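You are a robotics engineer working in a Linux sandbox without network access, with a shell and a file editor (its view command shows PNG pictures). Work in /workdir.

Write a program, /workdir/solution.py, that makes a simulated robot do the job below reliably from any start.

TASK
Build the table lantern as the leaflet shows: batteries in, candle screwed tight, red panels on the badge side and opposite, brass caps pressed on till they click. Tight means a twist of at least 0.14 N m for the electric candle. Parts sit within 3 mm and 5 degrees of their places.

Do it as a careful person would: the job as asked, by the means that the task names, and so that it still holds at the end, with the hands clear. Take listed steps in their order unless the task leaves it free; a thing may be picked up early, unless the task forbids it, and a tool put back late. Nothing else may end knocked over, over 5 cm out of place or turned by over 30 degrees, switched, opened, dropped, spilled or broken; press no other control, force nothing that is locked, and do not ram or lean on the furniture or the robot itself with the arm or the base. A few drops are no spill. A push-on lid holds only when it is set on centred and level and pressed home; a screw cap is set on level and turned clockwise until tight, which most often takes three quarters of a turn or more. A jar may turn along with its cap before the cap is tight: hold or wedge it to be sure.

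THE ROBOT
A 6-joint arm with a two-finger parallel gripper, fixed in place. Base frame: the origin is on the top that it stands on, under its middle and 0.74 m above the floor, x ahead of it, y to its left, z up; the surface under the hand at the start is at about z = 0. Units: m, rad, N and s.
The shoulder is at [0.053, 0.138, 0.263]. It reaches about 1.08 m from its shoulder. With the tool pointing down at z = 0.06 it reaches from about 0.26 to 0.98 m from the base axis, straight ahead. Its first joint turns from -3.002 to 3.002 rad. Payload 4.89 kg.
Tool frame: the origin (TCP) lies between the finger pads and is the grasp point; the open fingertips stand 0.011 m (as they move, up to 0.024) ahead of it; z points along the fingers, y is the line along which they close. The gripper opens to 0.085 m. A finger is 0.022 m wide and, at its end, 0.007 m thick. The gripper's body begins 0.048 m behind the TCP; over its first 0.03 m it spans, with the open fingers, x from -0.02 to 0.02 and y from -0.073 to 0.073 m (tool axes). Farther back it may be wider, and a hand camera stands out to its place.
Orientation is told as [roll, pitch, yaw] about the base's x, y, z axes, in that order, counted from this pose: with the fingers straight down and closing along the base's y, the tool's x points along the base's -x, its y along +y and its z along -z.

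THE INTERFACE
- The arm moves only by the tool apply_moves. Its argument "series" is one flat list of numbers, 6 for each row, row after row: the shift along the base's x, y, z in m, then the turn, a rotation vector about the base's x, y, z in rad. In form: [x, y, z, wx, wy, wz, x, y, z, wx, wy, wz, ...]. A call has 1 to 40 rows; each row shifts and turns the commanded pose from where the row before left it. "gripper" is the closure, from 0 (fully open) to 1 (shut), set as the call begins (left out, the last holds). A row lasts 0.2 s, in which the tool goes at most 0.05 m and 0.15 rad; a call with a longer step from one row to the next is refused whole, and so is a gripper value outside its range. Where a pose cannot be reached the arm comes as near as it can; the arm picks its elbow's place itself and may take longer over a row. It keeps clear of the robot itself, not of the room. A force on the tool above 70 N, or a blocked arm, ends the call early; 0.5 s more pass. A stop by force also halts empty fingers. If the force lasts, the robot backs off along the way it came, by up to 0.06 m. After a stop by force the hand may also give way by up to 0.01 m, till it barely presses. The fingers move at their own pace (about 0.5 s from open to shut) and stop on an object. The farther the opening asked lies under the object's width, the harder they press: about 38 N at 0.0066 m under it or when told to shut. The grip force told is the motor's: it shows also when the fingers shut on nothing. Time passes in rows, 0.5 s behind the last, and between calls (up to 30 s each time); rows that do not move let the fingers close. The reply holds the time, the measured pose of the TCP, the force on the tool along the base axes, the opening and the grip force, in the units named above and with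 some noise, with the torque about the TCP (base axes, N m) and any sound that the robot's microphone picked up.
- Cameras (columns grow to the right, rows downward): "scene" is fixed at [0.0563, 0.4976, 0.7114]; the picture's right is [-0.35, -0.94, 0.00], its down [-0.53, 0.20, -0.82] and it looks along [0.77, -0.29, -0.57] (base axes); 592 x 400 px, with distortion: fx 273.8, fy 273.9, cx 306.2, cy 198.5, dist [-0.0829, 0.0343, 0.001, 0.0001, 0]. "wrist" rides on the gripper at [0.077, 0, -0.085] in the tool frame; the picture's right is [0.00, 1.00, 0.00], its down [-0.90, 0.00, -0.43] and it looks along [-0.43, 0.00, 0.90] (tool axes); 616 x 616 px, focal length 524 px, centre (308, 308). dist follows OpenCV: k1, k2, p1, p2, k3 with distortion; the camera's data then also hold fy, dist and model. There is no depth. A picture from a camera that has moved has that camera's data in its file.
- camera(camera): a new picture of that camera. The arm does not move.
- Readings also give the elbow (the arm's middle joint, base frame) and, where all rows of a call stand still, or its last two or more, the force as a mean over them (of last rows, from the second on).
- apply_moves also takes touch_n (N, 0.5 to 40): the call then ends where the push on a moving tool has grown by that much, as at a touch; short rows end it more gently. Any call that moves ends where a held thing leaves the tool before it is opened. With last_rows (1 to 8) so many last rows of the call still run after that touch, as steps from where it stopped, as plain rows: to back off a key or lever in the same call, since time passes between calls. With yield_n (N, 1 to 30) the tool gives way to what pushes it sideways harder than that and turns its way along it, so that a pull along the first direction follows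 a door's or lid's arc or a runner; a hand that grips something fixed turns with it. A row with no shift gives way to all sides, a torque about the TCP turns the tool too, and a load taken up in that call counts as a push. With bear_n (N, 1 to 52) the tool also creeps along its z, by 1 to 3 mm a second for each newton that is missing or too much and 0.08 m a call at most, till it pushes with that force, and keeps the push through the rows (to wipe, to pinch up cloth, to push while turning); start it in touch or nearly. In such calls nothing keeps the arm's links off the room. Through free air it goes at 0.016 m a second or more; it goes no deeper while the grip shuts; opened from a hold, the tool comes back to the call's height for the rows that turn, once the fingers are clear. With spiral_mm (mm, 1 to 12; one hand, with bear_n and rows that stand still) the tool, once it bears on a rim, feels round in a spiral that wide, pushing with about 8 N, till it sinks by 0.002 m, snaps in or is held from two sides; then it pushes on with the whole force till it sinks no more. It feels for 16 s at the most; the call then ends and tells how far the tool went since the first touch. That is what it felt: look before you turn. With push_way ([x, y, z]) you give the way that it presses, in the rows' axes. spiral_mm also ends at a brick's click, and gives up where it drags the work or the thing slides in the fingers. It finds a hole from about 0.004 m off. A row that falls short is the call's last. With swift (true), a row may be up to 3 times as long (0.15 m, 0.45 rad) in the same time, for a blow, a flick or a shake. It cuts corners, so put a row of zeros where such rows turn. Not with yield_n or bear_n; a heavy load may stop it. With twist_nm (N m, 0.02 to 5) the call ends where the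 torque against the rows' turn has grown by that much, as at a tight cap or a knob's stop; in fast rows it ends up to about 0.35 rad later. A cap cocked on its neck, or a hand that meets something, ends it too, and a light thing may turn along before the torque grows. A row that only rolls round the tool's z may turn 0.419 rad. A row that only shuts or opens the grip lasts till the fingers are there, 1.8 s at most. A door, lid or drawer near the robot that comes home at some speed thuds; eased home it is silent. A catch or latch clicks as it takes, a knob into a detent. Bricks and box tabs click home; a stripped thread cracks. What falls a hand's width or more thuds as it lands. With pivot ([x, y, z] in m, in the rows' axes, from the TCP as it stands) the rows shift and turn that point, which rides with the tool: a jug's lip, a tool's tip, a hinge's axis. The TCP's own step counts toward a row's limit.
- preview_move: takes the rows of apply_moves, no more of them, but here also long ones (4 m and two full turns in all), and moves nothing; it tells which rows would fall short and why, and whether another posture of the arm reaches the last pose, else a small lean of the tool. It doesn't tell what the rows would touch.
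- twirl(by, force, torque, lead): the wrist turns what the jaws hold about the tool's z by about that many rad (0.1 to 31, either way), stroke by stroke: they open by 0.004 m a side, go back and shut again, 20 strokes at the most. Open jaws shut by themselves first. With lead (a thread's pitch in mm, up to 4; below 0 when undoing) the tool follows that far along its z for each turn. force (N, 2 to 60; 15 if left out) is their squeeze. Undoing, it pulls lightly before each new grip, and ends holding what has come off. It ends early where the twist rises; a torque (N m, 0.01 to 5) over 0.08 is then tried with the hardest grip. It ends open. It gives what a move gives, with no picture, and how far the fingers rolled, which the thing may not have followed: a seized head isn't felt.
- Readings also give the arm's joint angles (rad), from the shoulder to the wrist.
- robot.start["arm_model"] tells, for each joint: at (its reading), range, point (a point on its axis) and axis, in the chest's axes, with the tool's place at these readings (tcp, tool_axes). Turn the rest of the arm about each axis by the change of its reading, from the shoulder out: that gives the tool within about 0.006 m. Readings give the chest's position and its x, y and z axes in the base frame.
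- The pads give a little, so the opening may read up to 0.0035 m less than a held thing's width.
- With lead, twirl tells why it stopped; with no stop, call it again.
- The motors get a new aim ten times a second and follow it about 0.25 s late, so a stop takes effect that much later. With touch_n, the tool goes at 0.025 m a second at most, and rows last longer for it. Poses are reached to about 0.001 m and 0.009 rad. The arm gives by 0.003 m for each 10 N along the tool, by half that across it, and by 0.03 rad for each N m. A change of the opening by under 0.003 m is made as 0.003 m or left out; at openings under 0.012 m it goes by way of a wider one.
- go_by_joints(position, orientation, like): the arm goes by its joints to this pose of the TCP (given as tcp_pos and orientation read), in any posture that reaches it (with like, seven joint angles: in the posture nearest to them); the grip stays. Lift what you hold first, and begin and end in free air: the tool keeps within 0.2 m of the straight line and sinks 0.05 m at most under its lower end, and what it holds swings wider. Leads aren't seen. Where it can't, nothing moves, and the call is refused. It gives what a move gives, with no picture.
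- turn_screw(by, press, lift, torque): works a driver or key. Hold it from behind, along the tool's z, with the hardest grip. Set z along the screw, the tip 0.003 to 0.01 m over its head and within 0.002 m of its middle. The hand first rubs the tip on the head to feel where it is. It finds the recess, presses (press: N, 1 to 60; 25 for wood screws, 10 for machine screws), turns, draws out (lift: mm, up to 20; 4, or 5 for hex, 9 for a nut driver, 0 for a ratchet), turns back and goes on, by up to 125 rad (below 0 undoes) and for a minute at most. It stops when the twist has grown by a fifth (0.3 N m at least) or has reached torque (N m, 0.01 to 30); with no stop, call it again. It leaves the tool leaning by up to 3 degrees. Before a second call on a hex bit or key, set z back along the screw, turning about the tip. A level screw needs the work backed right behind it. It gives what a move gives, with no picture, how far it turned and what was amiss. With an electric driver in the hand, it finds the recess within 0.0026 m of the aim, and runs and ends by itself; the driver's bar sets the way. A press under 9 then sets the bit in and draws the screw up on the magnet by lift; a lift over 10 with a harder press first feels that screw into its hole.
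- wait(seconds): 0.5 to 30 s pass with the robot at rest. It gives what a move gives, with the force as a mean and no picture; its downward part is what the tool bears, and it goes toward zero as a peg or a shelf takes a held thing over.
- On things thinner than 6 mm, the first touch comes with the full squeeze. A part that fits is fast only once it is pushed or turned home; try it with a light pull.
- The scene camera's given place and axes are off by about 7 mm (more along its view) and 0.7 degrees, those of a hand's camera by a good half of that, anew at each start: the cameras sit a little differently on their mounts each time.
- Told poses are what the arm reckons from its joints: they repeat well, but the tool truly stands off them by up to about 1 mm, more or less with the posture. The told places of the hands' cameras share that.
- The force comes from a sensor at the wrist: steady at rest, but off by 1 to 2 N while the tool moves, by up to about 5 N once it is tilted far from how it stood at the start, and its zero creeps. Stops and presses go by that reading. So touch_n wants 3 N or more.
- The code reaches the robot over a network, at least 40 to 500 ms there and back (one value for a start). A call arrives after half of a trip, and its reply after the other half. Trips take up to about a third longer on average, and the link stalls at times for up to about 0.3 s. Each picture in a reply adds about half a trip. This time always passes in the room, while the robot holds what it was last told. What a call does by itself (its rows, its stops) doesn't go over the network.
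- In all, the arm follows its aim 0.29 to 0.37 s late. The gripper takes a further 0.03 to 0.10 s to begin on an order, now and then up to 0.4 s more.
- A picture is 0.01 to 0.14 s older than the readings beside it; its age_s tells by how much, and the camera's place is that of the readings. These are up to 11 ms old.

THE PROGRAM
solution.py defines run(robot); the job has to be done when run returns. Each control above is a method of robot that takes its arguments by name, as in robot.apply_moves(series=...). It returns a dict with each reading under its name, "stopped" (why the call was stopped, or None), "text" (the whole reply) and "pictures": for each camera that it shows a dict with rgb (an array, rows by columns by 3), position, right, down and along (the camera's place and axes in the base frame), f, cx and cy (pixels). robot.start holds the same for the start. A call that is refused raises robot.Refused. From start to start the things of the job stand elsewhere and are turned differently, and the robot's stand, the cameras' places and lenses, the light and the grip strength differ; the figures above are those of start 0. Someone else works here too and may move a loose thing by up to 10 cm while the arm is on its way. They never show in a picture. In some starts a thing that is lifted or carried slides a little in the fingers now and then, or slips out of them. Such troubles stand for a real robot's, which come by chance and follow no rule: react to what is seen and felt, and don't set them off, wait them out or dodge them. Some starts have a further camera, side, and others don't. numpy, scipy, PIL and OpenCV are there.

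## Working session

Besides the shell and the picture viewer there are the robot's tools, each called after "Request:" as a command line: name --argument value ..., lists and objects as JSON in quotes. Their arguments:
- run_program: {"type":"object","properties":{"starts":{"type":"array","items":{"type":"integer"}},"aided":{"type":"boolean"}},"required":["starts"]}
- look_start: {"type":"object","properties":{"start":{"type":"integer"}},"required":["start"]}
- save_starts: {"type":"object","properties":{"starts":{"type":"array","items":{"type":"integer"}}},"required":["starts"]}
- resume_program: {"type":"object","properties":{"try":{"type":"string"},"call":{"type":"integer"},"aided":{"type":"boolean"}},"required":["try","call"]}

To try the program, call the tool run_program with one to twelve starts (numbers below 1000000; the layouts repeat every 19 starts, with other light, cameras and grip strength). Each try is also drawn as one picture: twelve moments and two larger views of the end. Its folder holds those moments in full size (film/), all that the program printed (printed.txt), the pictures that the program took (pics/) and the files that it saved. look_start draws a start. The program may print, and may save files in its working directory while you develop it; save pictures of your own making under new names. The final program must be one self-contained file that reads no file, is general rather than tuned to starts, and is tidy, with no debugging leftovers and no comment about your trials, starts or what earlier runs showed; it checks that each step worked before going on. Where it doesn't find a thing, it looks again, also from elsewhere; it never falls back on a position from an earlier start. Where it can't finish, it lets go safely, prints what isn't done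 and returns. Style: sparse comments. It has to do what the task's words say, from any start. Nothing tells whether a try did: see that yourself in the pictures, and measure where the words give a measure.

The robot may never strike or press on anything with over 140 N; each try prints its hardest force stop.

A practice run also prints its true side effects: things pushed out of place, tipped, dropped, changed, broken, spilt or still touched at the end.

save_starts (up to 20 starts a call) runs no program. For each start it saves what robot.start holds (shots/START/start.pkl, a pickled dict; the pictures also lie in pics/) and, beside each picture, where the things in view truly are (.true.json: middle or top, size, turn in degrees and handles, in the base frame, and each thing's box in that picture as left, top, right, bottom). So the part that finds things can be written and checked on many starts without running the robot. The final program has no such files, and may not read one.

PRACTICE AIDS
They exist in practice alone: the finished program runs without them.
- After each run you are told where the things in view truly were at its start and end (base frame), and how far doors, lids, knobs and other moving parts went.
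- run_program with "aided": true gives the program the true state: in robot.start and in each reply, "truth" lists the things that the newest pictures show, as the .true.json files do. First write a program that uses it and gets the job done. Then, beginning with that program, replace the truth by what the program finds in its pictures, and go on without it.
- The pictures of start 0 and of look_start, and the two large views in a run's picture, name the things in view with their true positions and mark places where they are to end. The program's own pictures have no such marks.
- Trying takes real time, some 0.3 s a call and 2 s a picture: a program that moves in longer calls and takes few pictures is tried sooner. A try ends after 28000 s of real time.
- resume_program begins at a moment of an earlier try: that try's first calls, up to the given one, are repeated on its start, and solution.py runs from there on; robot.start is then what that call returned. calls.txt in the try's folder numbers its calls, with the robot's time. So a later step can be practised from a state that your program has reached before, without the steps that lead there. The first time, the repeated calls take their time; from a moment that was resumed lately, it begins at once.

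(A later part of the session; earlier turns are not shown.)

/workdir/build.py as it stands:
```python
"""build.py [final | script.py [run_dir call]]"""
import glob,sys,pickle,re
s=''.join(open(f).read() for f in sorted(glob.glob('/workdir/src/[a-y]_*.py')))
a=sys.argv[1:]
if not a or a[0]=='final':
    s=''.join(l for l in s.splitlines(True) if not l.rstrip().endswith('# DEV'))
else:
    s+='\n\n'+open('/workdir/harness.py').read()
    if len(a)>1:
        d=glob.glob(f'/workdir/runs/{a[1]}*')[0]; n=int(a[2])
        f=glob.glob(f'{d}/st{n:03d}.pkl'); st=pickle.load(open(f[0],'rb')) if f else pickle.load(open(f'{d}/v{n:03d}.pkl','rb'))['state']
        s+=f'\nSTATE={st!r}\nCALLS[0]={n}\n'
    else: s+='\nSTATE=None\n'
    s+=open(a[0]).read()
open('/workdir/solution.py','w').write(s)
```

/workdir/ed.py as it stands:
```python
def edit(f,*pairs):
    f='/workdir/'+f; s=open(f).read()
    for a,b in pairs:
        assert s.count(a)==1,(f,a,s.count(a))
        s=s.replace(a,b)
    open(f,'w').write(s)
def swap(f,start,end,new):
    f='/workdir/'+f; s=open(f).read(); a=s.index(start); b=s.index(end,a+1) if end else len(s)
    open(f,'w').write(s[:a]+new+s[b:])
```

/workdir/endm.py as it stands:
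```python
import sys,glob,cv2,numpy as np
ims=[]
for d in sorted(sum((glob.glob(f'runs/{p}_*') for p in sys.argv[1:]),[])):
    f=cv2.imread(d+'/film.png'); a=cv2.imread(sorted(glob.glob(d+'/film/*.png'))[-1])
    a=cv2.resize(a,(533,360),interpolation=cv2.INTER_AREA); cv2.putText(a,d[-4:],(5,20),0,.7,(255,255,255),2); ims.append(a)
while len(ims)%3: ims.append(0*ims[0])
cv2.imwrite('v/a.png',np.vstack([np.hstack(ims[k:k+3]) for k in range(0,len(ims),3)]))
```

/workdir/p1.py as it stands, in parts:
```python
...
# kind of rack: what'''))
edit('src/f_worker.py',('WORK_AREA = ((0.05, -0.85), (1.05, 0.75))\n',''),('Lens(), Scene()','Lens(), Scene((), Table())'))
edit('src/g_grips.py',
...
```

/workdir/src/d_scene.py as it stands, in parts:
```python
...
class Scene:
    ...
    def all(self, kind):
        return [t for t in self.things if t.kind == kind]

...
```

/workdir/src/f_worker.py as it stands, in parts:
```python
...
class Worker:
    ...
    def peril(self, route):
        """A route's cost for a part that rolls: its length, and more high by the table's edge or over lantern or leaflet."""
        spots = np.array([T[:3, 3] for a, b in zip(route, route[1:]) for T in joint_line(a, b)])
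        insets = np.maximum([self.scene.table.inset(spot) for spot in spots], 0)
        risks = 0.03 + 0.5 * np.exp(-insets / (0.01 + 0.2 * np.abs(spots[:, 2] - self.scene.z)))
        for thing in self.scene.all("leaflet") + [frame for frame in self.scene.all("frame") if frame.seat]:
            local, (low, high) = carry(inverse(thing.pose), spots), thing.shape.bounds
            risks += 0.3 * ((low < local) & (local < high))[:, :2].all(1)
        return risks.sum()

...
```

View /workdir/v/a.png

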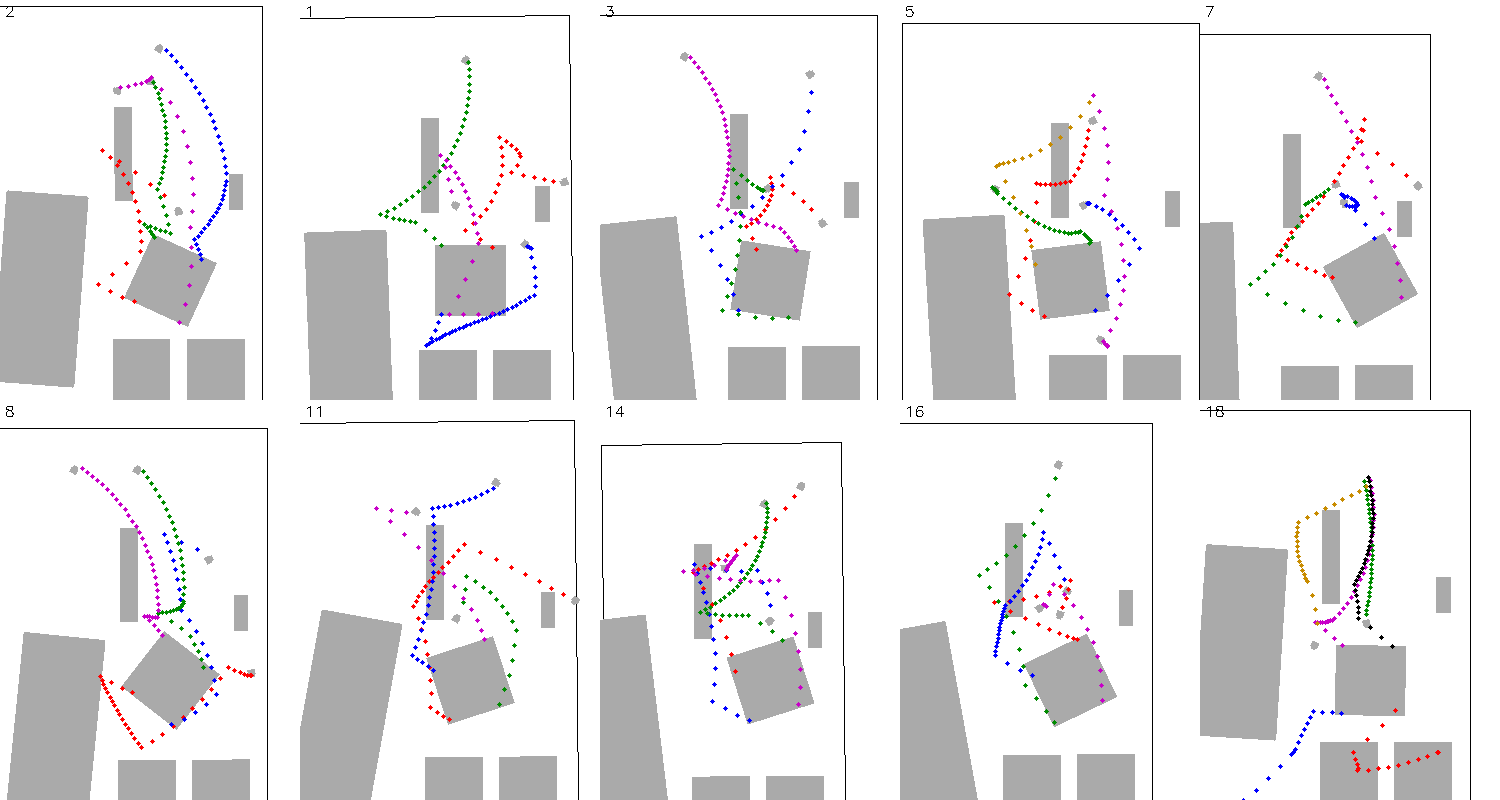

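```bash
cd /workdir && python3 - <<'E'
from ed import edit
edit('src/f_worker.py',("""            risks += 0.3 * ((low < local) & (local < high))[:, :2].all(1)
""","""            for share, risk in ((1, 0.3), (0.75, 0.6)):
                risks += risk * (np.abs(2 * local - low - high) < share * (high - low))[:, :2].all(1)
"""))
E
time (python3 t95.py b 2 7 & python3 t95.py c 1 16; wait); python3 -c "
import cv2,numpy as np
cv2.imwrite('v/a.png',np.hstack([cv2.imread('v/b.png'),cv2.imread('v/c.png')]))"; grep -n "\.T @\|\.T)" src/[e-k]*.py | grep -v DEV | cut -c1-170
```

```text
1 [(1.6, 25.0, 0.0), (2.3, 43.0, 0.0), (1.1, 36.0, 0.0), (2.1, 26.0, 0.0)]
2 [(0.7, 22.0, 0.0), (2.7, 39.0, 0.0), (1.5, 34.0, 0.0), (1.0, 27.0, 0.0)]
7 [(1.5, 31.0, 0.0), (0.7, 18.0, 0.0), (0.8, 22.0, 0.0), (3.0, 19.0, 0.0)]
16 [(0.7, 18.0, 0.0), (1.4, 34.0, 0.0), (1.0, 20.0, 0.0), (3.1, 19.0, 0.0)]
src/e_arm.py:265:            rows = [(*(B[:3, 3] - A[:3, 3]), *rotvec(B[:3, :3] @ A[:3, :3].T)) for A, B in zip(way, way[1:])]
src/e_arm.py:298:                        rot(gain[3:] * rotvec(tool[:3, :3] @ self.aim[:3, :3].T)) @ self.aim[:3, :3])
src/g_grips.py:243:        return 2 * np.minimum(low, 0.07) + np.minimum(high, 0.18) - 0.3 * np.abs(np.hypot(*spots[:, :2].T) - 0.68)
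real	0m56.996s
user	1m50.376s
sys	0m1.204s
```

View /workdir/v/a.png

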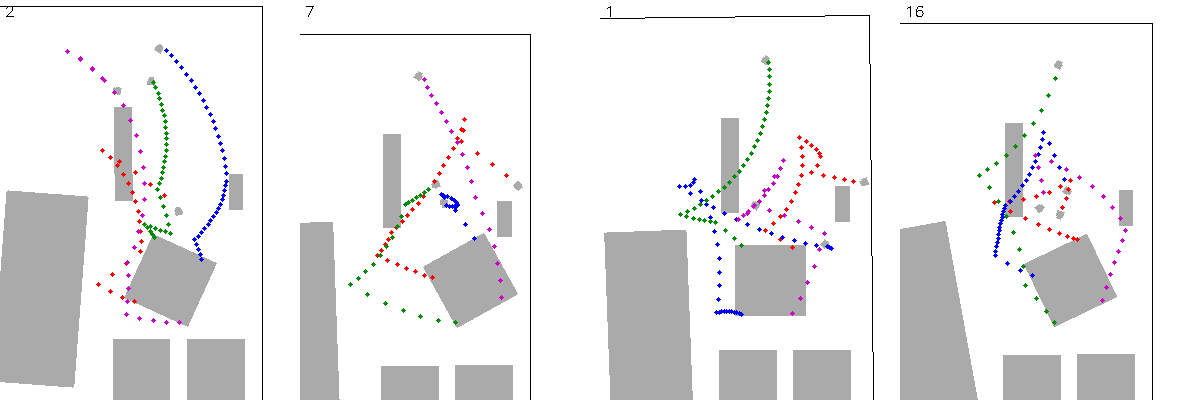

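```bash
cd /workdir && python3 build.py final && cp solution.py fin_105.py && rm -rf src_bak_105 && cp -r src src_bak_105 && python3 -c "import solution" && diff fin_100.py fin_105.py
```

```text
51c51
<     return pose(-T[:3, :3].T @ T[:3, 3], T[:3, :3].T)
---
>     return np.linalg.inv(T)
1442c1442,1443
<             risks += 0.3 * ((low < local) & (local < high))[:, :2].all(1)
---
>             for share, risk in ((1, 0.3), (0.75, 0.6)):
>                 risks += risk * (np.abs(2 * local - low - high) < share * (high - low))[:, :2].all(1)
2192c2193
<                 badged = facing_badge(nearest, views, others)
---
>                 badged = None if self.seated else facing_badge(nearest, views, others)
```

Request:
run_program --starts '[1082,1085,1071,1083,1094,1081]'

```text
start 1082: the program ran to its end; ended at 1353 s after 530 calls; force stops 0; side effects: none; picture: runs/105_start1082/film.png
truly, at the start (base frame, m): lantern base middle [0.678, -0.339, 0.048], turned 89.0 degrees; lantern battery middle [0.533, -0.09, 0.045], turned 171.0 degrees; lantern battery middle [0.784, -0.379, 0.045], turned -147.0 degrees; grooved post middle [0.59, -0.148, 0.122], turned 90.0 degrees; grooved post middle [0.59, -0.092, 0.122], turned 180.0 degrees; grooved post middle [0.59, -0.038, 0.122], turned 90.0 degrees; grooved post middle [0.59, 0.017, 0.122], turned 0.0 degrees; red paper panel middle [0.63, -0.665, 0.08], turned -180.0 degrees; lattice strip middle [0.795, -0.663, 0.043], turned -180.0 degrees; blue paper panel middle [0.63, -0.61, 0.08], turned -180.0 degrees; lattice strip middle [0.795, -0.608, 0.043], turned -180.0 degrees; red paper panel middle [0.63, -0.555, 0.08], turned -180.0 degrees; lattice strip middle [0.795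, -0.553, 0.043], turned -180.0 degrees; blue paper panel middle [0.63, -0.495, 0.08], turned -180.0 degrees; lattice strip middle [0.795, -0.498, 0.043], turned -180.0 degrees; lantern top frame middle [0.711, 0.058, 0.045], turned 103.0 degrees
truly, at the end (base frame, m): lantern base middle [0.638, -0.377, 0.048], turned 90.0 degrees; grooved post middle [0.696, -0.435, 0.131], turned 90.0 degrees; grooved post middle [0.696, -0.319, 0.131], turned 180.0 degrees; grooved post middle [0.58, -0.435, 0.131], turned 0.0 degrees; grooved post middle [0.58, -0.319, 0.131], turned -90.0 degrees; red paper panel middle [0.696, -0.377, 0.111], turned 90.0 degrees; lattice strip middle [0.638, -0.435, 0.186], turned 0.0 degrees; blue paper panel middle [0.638, -0.435, 0.111], turned 0.0 degrees; lattice strip middle [0.639, -0.319, 0.186], turned 180.0 degrees; red paper panel middle [0.58, -0.377, 0.111], turned -90.0 degrees; lattice strip middle [0.58, -0.377, 0.186], turned -90.0 degrees; blue paper panel middle [0.639, -0.319, 0.111], turned 180.0 degrees; lattice strip middle [0.696, -0.377, 0.186], turned 90.0 degrees; lantern top frame middle [0.638, -0.377, 0.23], turned 90.0 degrees; electric candle middle [0.638, -0.377, 0.103], turned 112.0 degrees; corner cap middle [0.58, -0.435, 0.228], turned -136.0 degrees
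setback: the lantern does not show where it was
the lantern is built

start 1085: the program ran to its end; ended at 1205 s after 520 calls; force stops 0; side effects: none; picture: runs/105_start1085/film.png
truly, at the start (base frame, m): lantern base middle [0.694, -0.346, 0.048], turned -115.0 degrees; lantern battery middle [0.67, -0.207, 0.045], turned 152.0 degrees; lantern battery middle [0.805, -0.176, 0.045], turned -50.0 degrees; grooved post middle [0.59, -0.148, 0.122], turned 90.0 degrees; grooved post middle [0.59, -0.092, 0.122], turned 180.0 degrees; grooved post middle [0.59, -0.038, 0.122], turned 90.0 degrees; grooved post middle [0.59, 0.017, 0.122], turned 0.0 degrees; red paper panel middle [0.63, -0.665, 0.08], turned 180.0 degrees; lattice strip middle [0.795, -0.663, 0.043], turned 180.0 degrees; blue paper panel middle [0.63, -0.61, 0.08], turned -180.0 degrees; lattice strip middle [0.795, -0.608, 0.043], turned 180.0 degrees; red paper panel middle [0.63, -0.555, 0.08], turned 180.0 degrees; lattice strip middle [0.795, -0.553, 0.043], turned 180.0 degrees; blue paper panel middle [0.63, -0.495, 0.08], turned -180.0 degrees; lattice strip middle [0.795, -0.498, 0.043], turned 180.0 degrees; lantern top frame middle [0.811, 0.104, 0.045], turned 74.0 degrees
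truly, at the end (base frame, m): lantern base middle [0.694, -0.346, 0.048], turned -115.0 degrees; lantern battery middle [0.698, -0.338, 0.081], turned 37.0 degrees; lantern battery middle [0.691, -0.353, 0.08], turned -164.0 degrees; grooved post middle [0.723, -0.423, 0.131], turned 65.0 degrees; grooved post middle [0.771, -0.317, 0.131], turned 155.0 degrees; grooved post middle [0.617, -0.375, 0.131], turned -25.0 degrees; grooved post middle [0.666, -0.269, 0.131], turned -115.0 degrees; red paper panel middle [0.747, -0.37, 0.111], turned 65.0 degrees; lattice strip middle [0.642, -0.322, 0.186], turned -115.0 degrees; blue paper panel middle [0.67, -0.399, 0.111], turned -24.0 degrees; lattice strip middle [0.747, -0.37, 0.186], turned 66.0 degrees; red paper panel middle [0.641, -0.322, 0.111], turned -115.0 degrees; lattice strip middle [0.67, -0.399, 0.186], turned -25.0 degrees; blue paper panel middle [0.718, -0.294, 0.111], turned -25.0 degrees; lattice strip middle [0.718, -0.294, 0.186], turned -25.0 degrees; lantern top frame middle [0.694, -0.347, 0.23], turned 65.0 degrees
setback: stopped in row 1: the held thing left the tool; the commanded pose is now the measured one
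setback: the strip slipped out of the fingers
setback: the fingers missed the cap
setback: stopped in row 5: the held thing left the tool; the commanded pose is now the measured one
setback: the cap slipped out of the fingers
the lantern is built

start 1071: the program ran to its end; ended at 1331 s after 527 calls; force stops 0; side effects: none; picture: runs/105_start1071/film.png
truly, at the start (base frame, m): lantern base middle [0.764, -0.286, 0.048], turned 29.0 degrees; lantern battery middle [0.754, -0.09, 0.045], turned 65.0 degrees; lantern battery middle [0.494, -0.119, 0.045], turned -62.0 degrees; grooved post middle [0.59, -0.148, 0.122], turned 90.0 degrees; grooved post middle [0.59, -0.092, 0.122], turned 180.0 degrees; grooved post middle [0.59, -0.038, 0.122], turned 90.0 degrees; grooved post middle [0.59, 0.017, 0.122], turned 0.0 degrees; red paper panel middle [0.63, -0.665, 0.08], turned 180.0 degrees; lattice strip middle [0.795, -0.663, 0.043], turned 180.0 degrees; blue paper panel middle [0.63, -0.61, 0.08], turned -180.0 degrees; lattice strip middle [0.795, -0.608, 0.043], turned 180.0 degrees; red paper panel middle [0.63, -0.555, 0.08], turned 180.0 degrees; lattice strip middle [0.795, -0.553, 0.043], turned 180.0 degrees; blue paper panel middle [0.63, -0.495, 0.08], turned -180.0 degrees; lattice strip middle [0.795, -0.498, 0.043], turned 180.0 degrees; lantern top frame middle [0.774, 0.05, 0.045], turned 78.0 degrees
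truly, at the end (base frame, m): lantern base middle [0.764, -0.286, 0.048], turned 28.0 degrees; lantern battery middle [0.772, -0.282, 0.08], turned 94.0 degrees; lantern battery middle [0.757, -0.29, 0.08], turned -79.0 degrees; grooved post middle [0.843, -0.31, 0.131], turned 118.0 degrees; grooved post middle [0.74, -0.364, 0.131], turned 28.0 degrees; grooved post middle [0.788, -0.207, 0.131], turned -152.0 degrees; grooved post middle [0.686, -0.261, 0.131], turned -62.0 degrees; red paper panel middle [0.792, -0.337, 0.111], turned 28.0 degrees; lattice strip middle [0.737, -0.234, 0.186], turned -152.0 degrees; blue paper panel middle [0.815, -0.258, 0.111], turned 118.0 degrees; lattice strip middle [0.791, -0.337, 0.186], turned -152.0 degrees; red paper panel middle [0.737, -0.234, 0.111], turned -152.0 degrees; lattice strip middle [0.815, -0.258, 0.186], turned 118.0 degrees; blue paper panel middle [0.713, -0.313, 0.111], turned -62.0 degrees; lattice strip middle [0.713, -0.313, 0.186], turned -62.0 degrees; lantern top frame middle [0.764, -0.285, 0.23], turned -152.0 degrees
setback: the lantern does not show where it was
setback: the candle has to be taken anew
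setback: stopped in row 4: the held thing left the tool; the commanded pose is now the measured one
setback: the frame slipped out of the fingers
setback: the cap slipped out of the fingers
setback: the fingers missed the cap
the lantern is built

start 1083: the program ran to its end; ended at 1260 s after 528 calls; force stops 0; side effects: none; picture: runs/105_start1083/film.png
truly, at the start (base frame, m): lantern base middle [0.537, 0.071, 0.028], turned 45.0 degrees; lantern battery middle [0.58, -0.055, 0.025], turned 46.0 degrees; lantern battery middle [0.49, 0.206, 0.025], turned -169.0 degrees; grooved post middle [0.596, 0.256, 0.102], turned 45.0 degrees; grooved post middle [0.635, 0.295, 0.102], turned 135.0 degrees; grooved post middle [0.674, 0.334, 0.102], turned 45.0 degrees; grooved post middle [0.712, 0.373, 0.102], turned -45.0 degrees; red paper panel middle [0.258, -0.138, 0.06], turned 135.0 degrees; lattice strip middle [0.377, -0.253, 0.023], turned 135.0 degrees; blue paper panel middle [0.297, -0.099, 0.06], turned 135.0 degrees; lattice strip middle [0.415, -0.214, 0.023], turned 135.0 degrees; red paper panel middle [0.336, -0.06, 0.06], turned 135.0 degrees; lattice strip middle [0.454, -0.175, 0.023], turned 135.0 degrees; blue paper panel middle [0.378, -0.018, 0.06], turned 135.0 degrees; lattice strip middle [0.493, -0.136, 0.023], turned 135.0 degrees; lantern top frame middle [0.852, 0.232, 0.025], turned -147.0 degrees
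truly, at the end (base frame, m): lantern base middle [0.537, 0.071, 0.028], turned 45.0 degrees; lantern battery middle [0.543, 0.076, 0.06], turned 91.0 degrees; lantern battery middle [0.531, 0.064, 0.06], turned -123.0 degrees; grooved post middle [0.455, 0.071, 0.111], turned -45.0 degrees; grooved post middle [0.537, -0.011, 0.111], turned 45.0 degrees; grooved post middle [0.537, 0.153, 0.111], turned -135.0 degrees; grooved post middle [0.619, 0.071, 0.111], turned 135.0 degrees; red paper panel middle [0.496, 0.111, 0.091], turned -135.0 degrees; lattice strip middle [0.495, 0.03, 0.166], turned -45.0 degrees; blue paper panel middle [0.496, 0.029, 0.091], turned -45.0 degrees; lattice strip middle [0.496, 0.112, 0.166], turned -135.0 degrees; red paper panel middle [0.578, 0.03, 0.091], turned 45.0 degrees; lattice strip middle [0.578, 0.03, 0.166], turned -135.0 degrees; blue paper panel middle [0.578, 0.111, 0.091], turned 135.0 degrees; lattice strip middle [0.579, 0.111, 0.166], turned 135.0 degrees; lantern top frame middle [0.537, 0.071, 0.21], turned -135.0 degrees
setback: the strip is not home
the lantern is built

start 1094: the program ran to its end; ended at 1108 s after 458 calls; force stops 0; side effects: none; picture: runs/105_start1094/film.png
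truly, at the start (base frame, m): lantern base middle [0.668, -0.306, 0.048], turned -162.0 degrees; lantern battery middle [0.81, -0.438, 0.045], turned 70.0 degrees; lantern battery middle [0.753, -0.154, 0.045], turned -74.0 degrees; grooved post middle [0.59, -0.148, 0.122], turned 90.0 degrees; grooved post middle [0.59, -0.092, 0.122], turned 180.0 degrees; grooved post middle [0.59, -0.038, 0.122], turned 90.0 degrees; grooved post middle [0.59, 0.017, 0.122], turned 0.0 degrees; red paper panel middle [0.63, -0.665, 0.08], turned 180.0 degrees; lattice strip middle [0.795, -0.662, 0.043], turned 180.0 degrees; blue paper panel middle [0.63, -0.61, 0.08], turned -180.0 degrees; lattice strip middle [0.795, -0.607, 0.043], turned 180.0 degrees; red paper panel middle [0.63, -0.555, 0.08], turned 180.0 degrees; lattice strip middle [0.795, -0.552, 0.043], turned 180.0 degrees; blue paper panel middle [0.63, -0.495, 0.08], turned -180.0 degrees; lattice strip middle [0.795, -0.497, 0.043], turned 180.0 degrees; lantern top frame middle [0.815, -0.006, 0.045], turned 78.0 degrees
truly, at the end (base frame, m): lantern base middle [0.668, -0.305, 0.048], turned -163.0 degrees; lantern battery middle [0.677, -0.303, 0.081], turned -90.0 degrees; lantern battery middle [0.661, -0.308, 0.08], turned 123.0 degrees; grooved post middle [0.74, -0.344, 0.131], turned 107.0 degrees; grooved post middle [0.706, -0.233, 0.131], turned -163.0 degrees; grooved post middle [0.629, -0.378, 0.131], turned 17.0 degrees; grooved post middle [0.595, -0.267, 0.131], turned -73.0 degrees; red paper panel middle [0.685, -0.361, 0.111], turned 17.0 degrees; lattice strip middle [0.612, -0.323, 0.186], turned -73.0 degrees; blue paper panel middle [0.724, -0.288, 0.111], turned 107.0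 degrees; lattice strip middle [0.724, -0.288, 0.186], turned 107.0 degrees; red paper panel middle [0.651, -0.25, 0.111], turned -163.0 degrees; lattice strip middle [0.685, -0.361, 0.186], turned 17.0 degrees; blue paper panel middle [0.612, -0.322, 0.111], turned -73.0 degrees; lattice strip middle [0.65, -0.25, 0.186], turned -163.0 degrees; lantern top frame middle [0.667, -0.305, 0.23], turned -163.0 degrees
setback: the lantern does not show where it was
the lantern is built

start 1081: the program ran to its end; ended at 1372 s after 503 calls; force stops 0; side effects: none; picture: runs/105_start1081/film.png
truly, at the start (base frame, m): lantern base middle [0.56, -0.365, 0.048], turned -99.0 degrees; lantern battery middle [0.682, -0.273, 0.045], turned 164.0 degrees; lantern battery middle [0.694, -0.125, 0.045], turned 8.0 degrees; grooved post middle [0.54, -0.148, 0.122], turned 90.0 degrees; grooved post middle [0.54, -0.092, 0.122], turned 180.0 degrees; grooved post middle [0.54, -0.038, 0.122], turned 90.0 degrees; grooved post middle [0.54, 0.017, 0.122], turned 0.0 degrees; red paper panel middle [0.58, -0.665, 0.08], turned 180.0 degrees; lattice strip middle [0.745, -0.663, 0.043], turned 180.0 degrees; blue paper panel middle [0.58, -0.61, 0.08], turned -180.0 degrees; lattice strip middle [0.745, -0.608, 0.043], turned 180.0 degrees; red paper panel middle [0.58, -0.555, 0.08], turned 180.0 degrees; lattice strip middle [0.745, -0.553, 0.043], turned 180.0 degrees; blue paper panel middle [0.58, -0.495, 0.08], turned -180.0 degrees; lattice strip middle [0.745, -0.498, 0.043], turned 180.0 degrees; lantern top frame middle [0.715, 0.137, 0.045], turned 145.0 degrees
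truly, at the end (base frame, m): lantern base middle [0.56, -0.365, 0.048], turned -100.0 degrees; grooved post middle [0.607, -0.432, 0.131], turned 80.0 degrees; grooved post middle [0.627, -0.318, 0.131], turned 170.0 degrees; grooved post middle [0.493, -0.412, 0.131], turned -10.0 degrees; grooved post middle [0.513, -0.298, 0.131], turned -100.0 degrees; red paper panel middle [0.617, -0.375, 0.111], turned 80.0 degrees; lattice strip middle [0.57, -0.308, 0.186], turned 170.0 degrees; blue paper panel middle [0.55, -0.422, 0.111], turned -10.0 degrees; lattice strip middle [0.503, -0.355, 0.186], turned -100.0 degrees; red paper panel middle [0.503, -0.355, 0.111], turned -100.0 degrees; lattice strip middle [0.617, -0.375, 0.186], turned 80.0 degrees; blue paper panel middle [0.57, -0.308, 0.111], turned 170.0 degrees; lattice strip middle [0.55, -0.422, 0.186], turned -10.0 degrees; lantern top frame middle [0.56, -0.365, 0.23], turned 80.0 degrees; electric candle middle [0.56, -0.365, 0.103], turned 32.0 degrees; corner cap middle [0.607, -0.432, 0.228], turned -131.0 degrees
setback: stopped in row 20: the held thing left the tool; the commanded pose is now the measured one
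setback: the frame slipped out of the fingers
setback: the lantern does not show where it was
the lantern is built
```

Request:
run_program --starts '[1095,1078,1073,1086,1070,1084]'

```text
start 1095: the program ran to its end; ended at 1279 s after 512 calls; force stops 0; side effects: none; picture: runs/106_start1095/film.png
truly, at the start (base frame, m): lantern base middle [0.721, -0.385, 0.048], turned 85.0 degrees; lantern battery middle [0.665, -0.246, 0.045], turned 69.0 degrees; lantern battery middle [0.653, -0.173, 0.045], turned -110.0 degrees; grooved post middle [0.54, -0.148, 0.122], turned 90.0 degrees; grooved post middle [0.54, -0.092, 0.122], turned 180.0 degrees; grooved post middle [0.54, -0.038, 0.122], turned 90.0 degrees; grooved post middle [0.54, 0.017, 0.122], turned 0.0 degrees; red paper panel middle [0.58, -0.665, 0.08], turned 180.0 degrees; lattice strip middle [0.745, -0.663, 0.043], turned 180.0 degrees; blue paper panel middle [0.58, -0.61, 0.08], turned -180.0 degrees; lattice strip middle [0.745, -0.608, 0.043], turned 180.0 degrees; red paper panel middle [0.58, -0.555, 0.08], turned 180.0 degrees; lattice strip middle [0.745, -0.553, 0.043], turned 180.0 degrees; blue paper panel middle [0.58, -0.495, 0.08], turned -180.0 degrees; lattice strip middle [0.745, -0.498, 0.043], turned 180.0 degrees; lantern top frame middle [0.707, 0.007, 0.045], turned -61.0 degrees
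truly, at the end (base frame, m): lantern base middle [0.721, -0.356, 0.048], turned 85.0 degrees; grooved post middle [0.774, -0.419, 0.131], turned 86.0 degrees; grooved post middle [0.784, -0.303, 0.131], turned 176.0 degrees; grooved post middle [0.658, -0.409, 0.131], turned -5.0 degrees; grooved post middle [0.668, -0.293, 0.131], turned -95.0 degrees; red paper panel middle [0.779, -0.361, 0.111], turned 85.0 degrees; lattice strip middle [0.779, -0.361, 0.186], turned 85.0 degrees; blue paper panel middle [0.716, -0.414, 0.111], turned -5.0 degrees; lattice strip middle [0.716, -0.414, 0.186], turned -5.0 degrees; red paper panel middle [0.663, -0.351, 0.111], turned -94.0 degrees; lattice strip middle [0.726, -0.298, 0.186], turned 175.0 degrees; blue paper panel middle [0.725, -0.298, 0.111], turned 175.0 degrees; lattice strip middle [0.663, -0.351, 0.186], turned -95.0 degrees; lantern top frame middle [0.721, -0.356, 0.23], turned -95.0 degrees; electric candle middle [0.721, -0.356, 0.103], turned -100.0 degrees; corner cap middle [0.774, -0.419, 0.228], turned -140.0 degrees
setback: stopped in row 17: the held thing left the tool; the commanded pose is now the measured one
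setback: the post slipped out of the fingers
setback: stopped in row 11: the held thing left the tool; the commanded pose is now the measured one
setback: the strip slipped out of the fingers
setback: the cap has shifted
the lantern is built

start 1078: the program ran to its end; ended at 1128 s after 477 calls; force stops 0; side effects: none; picture: runs/106_start1078/film.png
truly, at the start (base frame, m): lantern base middle [0.741, -0.263, 0.048], turned -72.0 degrees; lantern battery middle [0.675, 0.121, 0.045], turned 56.0 degrees; lantern battery middle [0.699, -0.139, 0.045], turned 109.0 degrees; grooved post middle [0.59, -0.148, 0.122], turned 90.0 degrees; grooved post middle [0.59, -0.092, 0.122], turned 180.0 degrees; grooved post middle [0.59, -0.038, 0.122], turned 90.0 degrees; grooved post middle [0.59, 0.017, 0.122], turned 0.0 degrees; red paper panel middle [0.63, -0.665, 0.08], turned 180.0 degrees; lattice strip middle [0.795, -0.662, 0.043], turned 180.0 degrees; blue paper panel middle [0.63, -0.61, 0.08], turned -180.0 degrees; lattice strip middle [0.795, -0.607, 0.043], turned 180.0 degrees; red paper panel middle [0.63, -0.555, 0.08], turned 180.0 degrees; lattice strip middle [0.795, -0.552, 0.043], turned 180.0 degrees; blue paper panel middle [0.63, -0.495, 0.08], turned -180.0 degrees; lattice strip middle [0.795, -0.497, 0.043], turned 180.0 degrees; lantern top frame middle [0.81, 0.013, 0.045], turned 92.0 degrees
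truly, at the end (base frame, m): lantern base middle [0.74, -0.262, 0.048], turned -72.0 degrees; lantern battery middle [0.738, -0.254, 0.08], turned -17.0 degrees; lantern battery middle [0.743, -0.27, 0.08], turned 4.0 degrees; grooved post middle [0.813, -0.3, 0.131], turned 108.0 degrees; grooved post middle [0.778, -0.19, 0.131], turned -162.0 degrees; grooved post middle [0.702, -0.335, 0.131], turned 18.0 degrees; grooved post middle [0.667, -0.225, 0.131], turned -73.0 degrees; red paper panel middle [0.796, -0.245, 0.111], turned 108.0 degrees; lattice strip middle [0.685, -0.28, 0.186], turned -72.0 degrees; blue paper panel middle [0.757, -0.318, 0.111], turned 17.0 degrees; lattice strip middle [0.796, -0.245, 0.186], turned 108.0 degrees; red paper panel middle [0.685, -0.28, 0.111], turned -72.0 degrees; lattice strip middle [0.757, -0.318, 0.186], turned 17.0 degrees; blue paper panel middle [0.722, -0.207, 0.111], turned -162.0 degrees; lattice strip middle [0.722, -0.207, 0.186], turned -162.0 degrees; lantern top frame middle [0.74, -0.263, 0.23], turned -72.0 degrees
the lantern is built

start 1073: the program ran to its end; ended at 1253 s after 502 calls; force stops 0; side effects: none; picture: runs/106_start1073/film.png
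truly, at the start (base frame, m): lantern base middle [0.664, -0.369, 0.048], turned -115.0 degrees; lantern battery middle [0.821, -0.441, 0.045], turned -14.0 degrees; lantern battery middle [0.8, 0.044, 0.045], turned -24.0 degrees; grooved post middle [0.54, -0.148, 0.122], turned 90.0 degrees; grooved post middle [0.54, -0.092, 0.122], turned 180.0 degrees; grooved post middle [0.54, -0.038, 0.122], turned 90.0 degrees; grooved post middle [0.54, 0.017, 0.122], turned 0.0 degrees; red paper panel middle [0.58, -0.665, 0.08], turned 180.0 degrees; lattice strip middle [0.745, -0.663, 0.043], turned 180.0 degrees; blue paper panel middle [0.58, -0.61, 0.08], turned -180.0 degrees; lattice strip middle [0.745, -0.608, 0.043], turned 180.0 degrees; red paper panel middle [0.58, -0.555, 0.08], turned 180.0 degrees; lattice strip middle [0.745, -0.553, 0.043], turned 180.0 degrees; blue paper panel middle [0.58, -0.495, 0.08], turned -180.0 degrees; lattice strip middle [0.745, -0.498, 0.043], turned 180.0 degrees; lantern top frame middle [0.673, 0.035, 0.045], turned 81.0 degrees
truly, at the end (base frame, m): lantern base middle [0.664, -0.368, 0.048], turned -115.0 degrees; grooved post middle [0.692, -0.446, 0.131], turned 65.0 degrees; grooved post middle [0.742, -0.341, 0.131], turned 155.0 degrees; grooved post middle [0.587, -0.396, 0.131], turned -25.0 degrees; grooved post middle [0.637, -0.291, 0.131], turned -115.0 degrees; red paper panel middle [0.717, -0.393, 0.111], turned 64.0 degrees; lattice strip middle [0.612, -0.344, 0.186], turned -115.0 degrees; blue paper panel middle [0.64, -0.421, 0.111], turned -25.0 degrees; lattice strip middle [0.717, -0.393, 0.186], turned 65.0 degrees; red paper panel middle [0.612, -0.344, 0.111], turned -115.0 degrees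; lattice strip middle [0.64, -0.421, 0.186], turned -25.0 degrees; blue paper panel middle [0.69, -0.316, 0.111], turned -25.0 degrees; lattice strip middle [0.689, -0.316, 0.186], turned -25.0 degrees; lantern top frame middle [0.664, -0.368, 0.23], turned -115.0 degrees; electric candle middle [0.664, -0.368, 0.103], turned -106.0 degrees; corner cap middle [0.742, -0.341, 0.228], turned -86.0 degrees
setback: stopped in row 9: the held thing left the tool; the commanded pose is now the measured one
setback: the cap slipped out of the fingers
setback: the cap slipped out of the fingers
the lantern is built

start 1086: the simulator could not run this start; take another

start 1070: the program ran to its end; ended at 1155 s after 489 calls; force stops 0; side effects: none; picture: runs/106_start1070/film.png
truly, at the start (base frame, m): lantern base middle [0.736, -0.372, 0.048], turned 68.0 degrees; lantern battery middle [0.892, -0.364, 0.045], turned 2.0 degrees; lantern battery middle [0.886, -0.276, 0.045], turned -49.0 degrees; grooved post middle [0.59, -0.198, 0.122], turned 90.0 degrees; grooved post middle [0.59, -0.142, 0.122], turned 180.0 degrees; grooved post middle [0.59, -0.088, 0.122], turned 90.0 degrees; grooved post middle [0.59, -0.033, 0.122], turned 0.0 degrees; red paper panel middle [0.63, -0.715, 0.08], turned 180.0 degrees; lattice strip middle [0.795, -0.712, 0.043], turned 180.0 degrees; blue paper panel middle [0.63, -0.66, 0.08], turned -180.0 degrees; lattice strip middle [0.795, -0.657, 0.043], turned 180.0 degrees; red paper panel middle [0.63, -0.605, 0.08], turned 180.0 degrees; lattice strip middle [0.795, -0.602, 0.043], turned 180.0 degrees; blue paper panel middle [0.63, -0.545, 0.08], turned -180.0 degrees; lattice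 strip middle [0.795, -0.547, 0.043], turned 180.0 degrees; lantern top frame middle [0.798, -0.008, 0.045], turned 170.0 degrees
truly, at the end (base frame, m): lantern base middle [0.736, -0.372, 0.048], turned 68.0 degrees; lantern battery middle [0.733, -0.38, 0.08], turned 71.0 degrees; lantern battery middle [0.739, -0.365, 0.081], turned 20.0 degrees; grooved post middle [0.768, -0.448, 0.131], turned 69.0 degrees; grooved post middle [0.811, -0.34, 0.131], turned 158.0 degrees; grooved post middle [0.66, -0.404, 0.131], turned -22.0 degrees; grooved post middle [0.703, -0.297, 0.131], turned -112.0 degrees; red paper panel middle [0.79, -0.394, 0.111], turned 68.0 degrees; lattice strip middle [0.757, -0.318, 0.186], turned 158.0 degrees; blue paper panel middle [0.714, -0.426, 0.111], turned -22.0 degrees; lattice strip middle [0.682, -0.351, 0.186], turned -111.0 degrees; red paper panel middle [0.681, -0.351, 0.111], turned -112.0 degrees; lattice strip middle [0.789, -0.394, 0.186], turned 68.0 degrees; blue paper panel middle [0.757, -0.318, 0.111], turned -22.0 degrees; lattice strip middle [0.715, -0.426, 0.186], turned -22.0 degrees; lantern top frame middle [0.736, -0.373, 0.23], turned 68.0 degrees
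setback: the candle has shifted
the lantern is built

start 1084: the program ran to its end; ended at 1118 s after 509 calls; force stops 0; side effects: none; picture: runs/106_start1084/film.png
truly, at the start (base frame, m): lantern base middle [0.68, -0.32, 0.048], turned 90.0 degrees; lantern battery middle [0.893, 0.029, 0.045], turned -117.0 degrees; lantern battery middle [0.862, -0.25, 0.045], turned 68.0 degrees; grooved post middle [0.59, -0.148, 0.122], turned 90.0 degrees; grooved post middle [0.59, -0.092, 0.122], turned 180.0 degrees; grooved post middle [0.59, -0.038, 0.122], turned 90.0 degrees; grooved post middle [0.59, 0.017, 0.122], turned 0.0 degrees; red paper panel middle [0.63, -0.665, 0.08], turned 180.0 degrees; lattice strip middle [0.795, -0.663, 0.043], turned 180.0 degrees; blue paper panel middle [0.63, -0.61, 0.08], turned -180.0 degrees; lattice strip middle [0.795, -0.608, 0.043], turned 180.0 degrees; red paper panel middle [0.63, -0.555, 0.08], turned 180.0 degrees; lattice strip middle [0.795, -0.553, 0.043], turned 180.0 degrees; blue paper panel middle [0.63, -0.495, 0.08], turned -180.0 degrees; lattice strip middle [0.795, -0.498, 0.043], turned 180.0 degrees; lantern top frame middle [0.754, 0.057, 0.045], turned 38.0 degrees
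truly, at the end (base frame, m): lantern base middle [0.722, -0.369, 0.048], turned 85.0 degrees; grooved post middle [0.774, -0.432, 0.131], turned 85.0 degrees; grooved post middle [0.785, -0.316, 0.131], turned 174.0 degrees; grooved post middle [0.659, -0.421, 0.131], turned -5.0 degrees; grooved post middle [0.669, -0.306, 0.131], turned -95.0 degrees; red paper panel middle [0.779, -0.374, 0.111], turned 85.0 degrees; lattice strip middle [0.664, -0.364, 0.186], turned -95.0 degrees; blue paper panel middle [0.717, -0.427, 0.111], turned -5.0 degrees; lattice strip middle [0.779, -0.374, 0.186], turned 85.0 degrees; red paper panel middle [0.664, -0.364, 0.111], turned -95.0 degrees; lattice strip middle [0.717, -0.427, 0.186], turned -5.0 degrees; blue paper panel middle [0.727, -0.311, 0.111], turned 175.0 degrees; lattice strip middle [0.727, -0.311, 0.186], turned 175.0 degrees; lantern top frame middle [0.721, -0.369, 0.23], turned 85.0 degrees; electric candle middle [0.722, -0.369, 0.103], turned 91.0 degrees; corner cap middle [0.669, -0.306, 0.228], turned 115.0 degrees
setback: the lantern does not show where it was
setback: stopped in row 19: the held thing left the tool; the commanded pose is now the measured one
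setback: the cap slipped out of the fingers
the lantern is built
```

```bash
cd /workdir && python3 endm.py 105 106
```

```text
[ WARN:0@0.319] global loadsave.cpp:275 findDecoder imread_('runs/106_start1086/film.png'): can't open/read file: check file path/integrity
Traceback (most recent call last):
  File "/workdir/endm.py", line 4, in <module>
    f=cv2.imread(d+'/film.png'); a=cv2.imread(sorted(glob.glob(d+'/film/*.png'))[-1])
                                              ~~~~~~~~~~~~~~~~~~~~~~~~~~~~~~~~~~^^^^
IndexError: list index out of range
```

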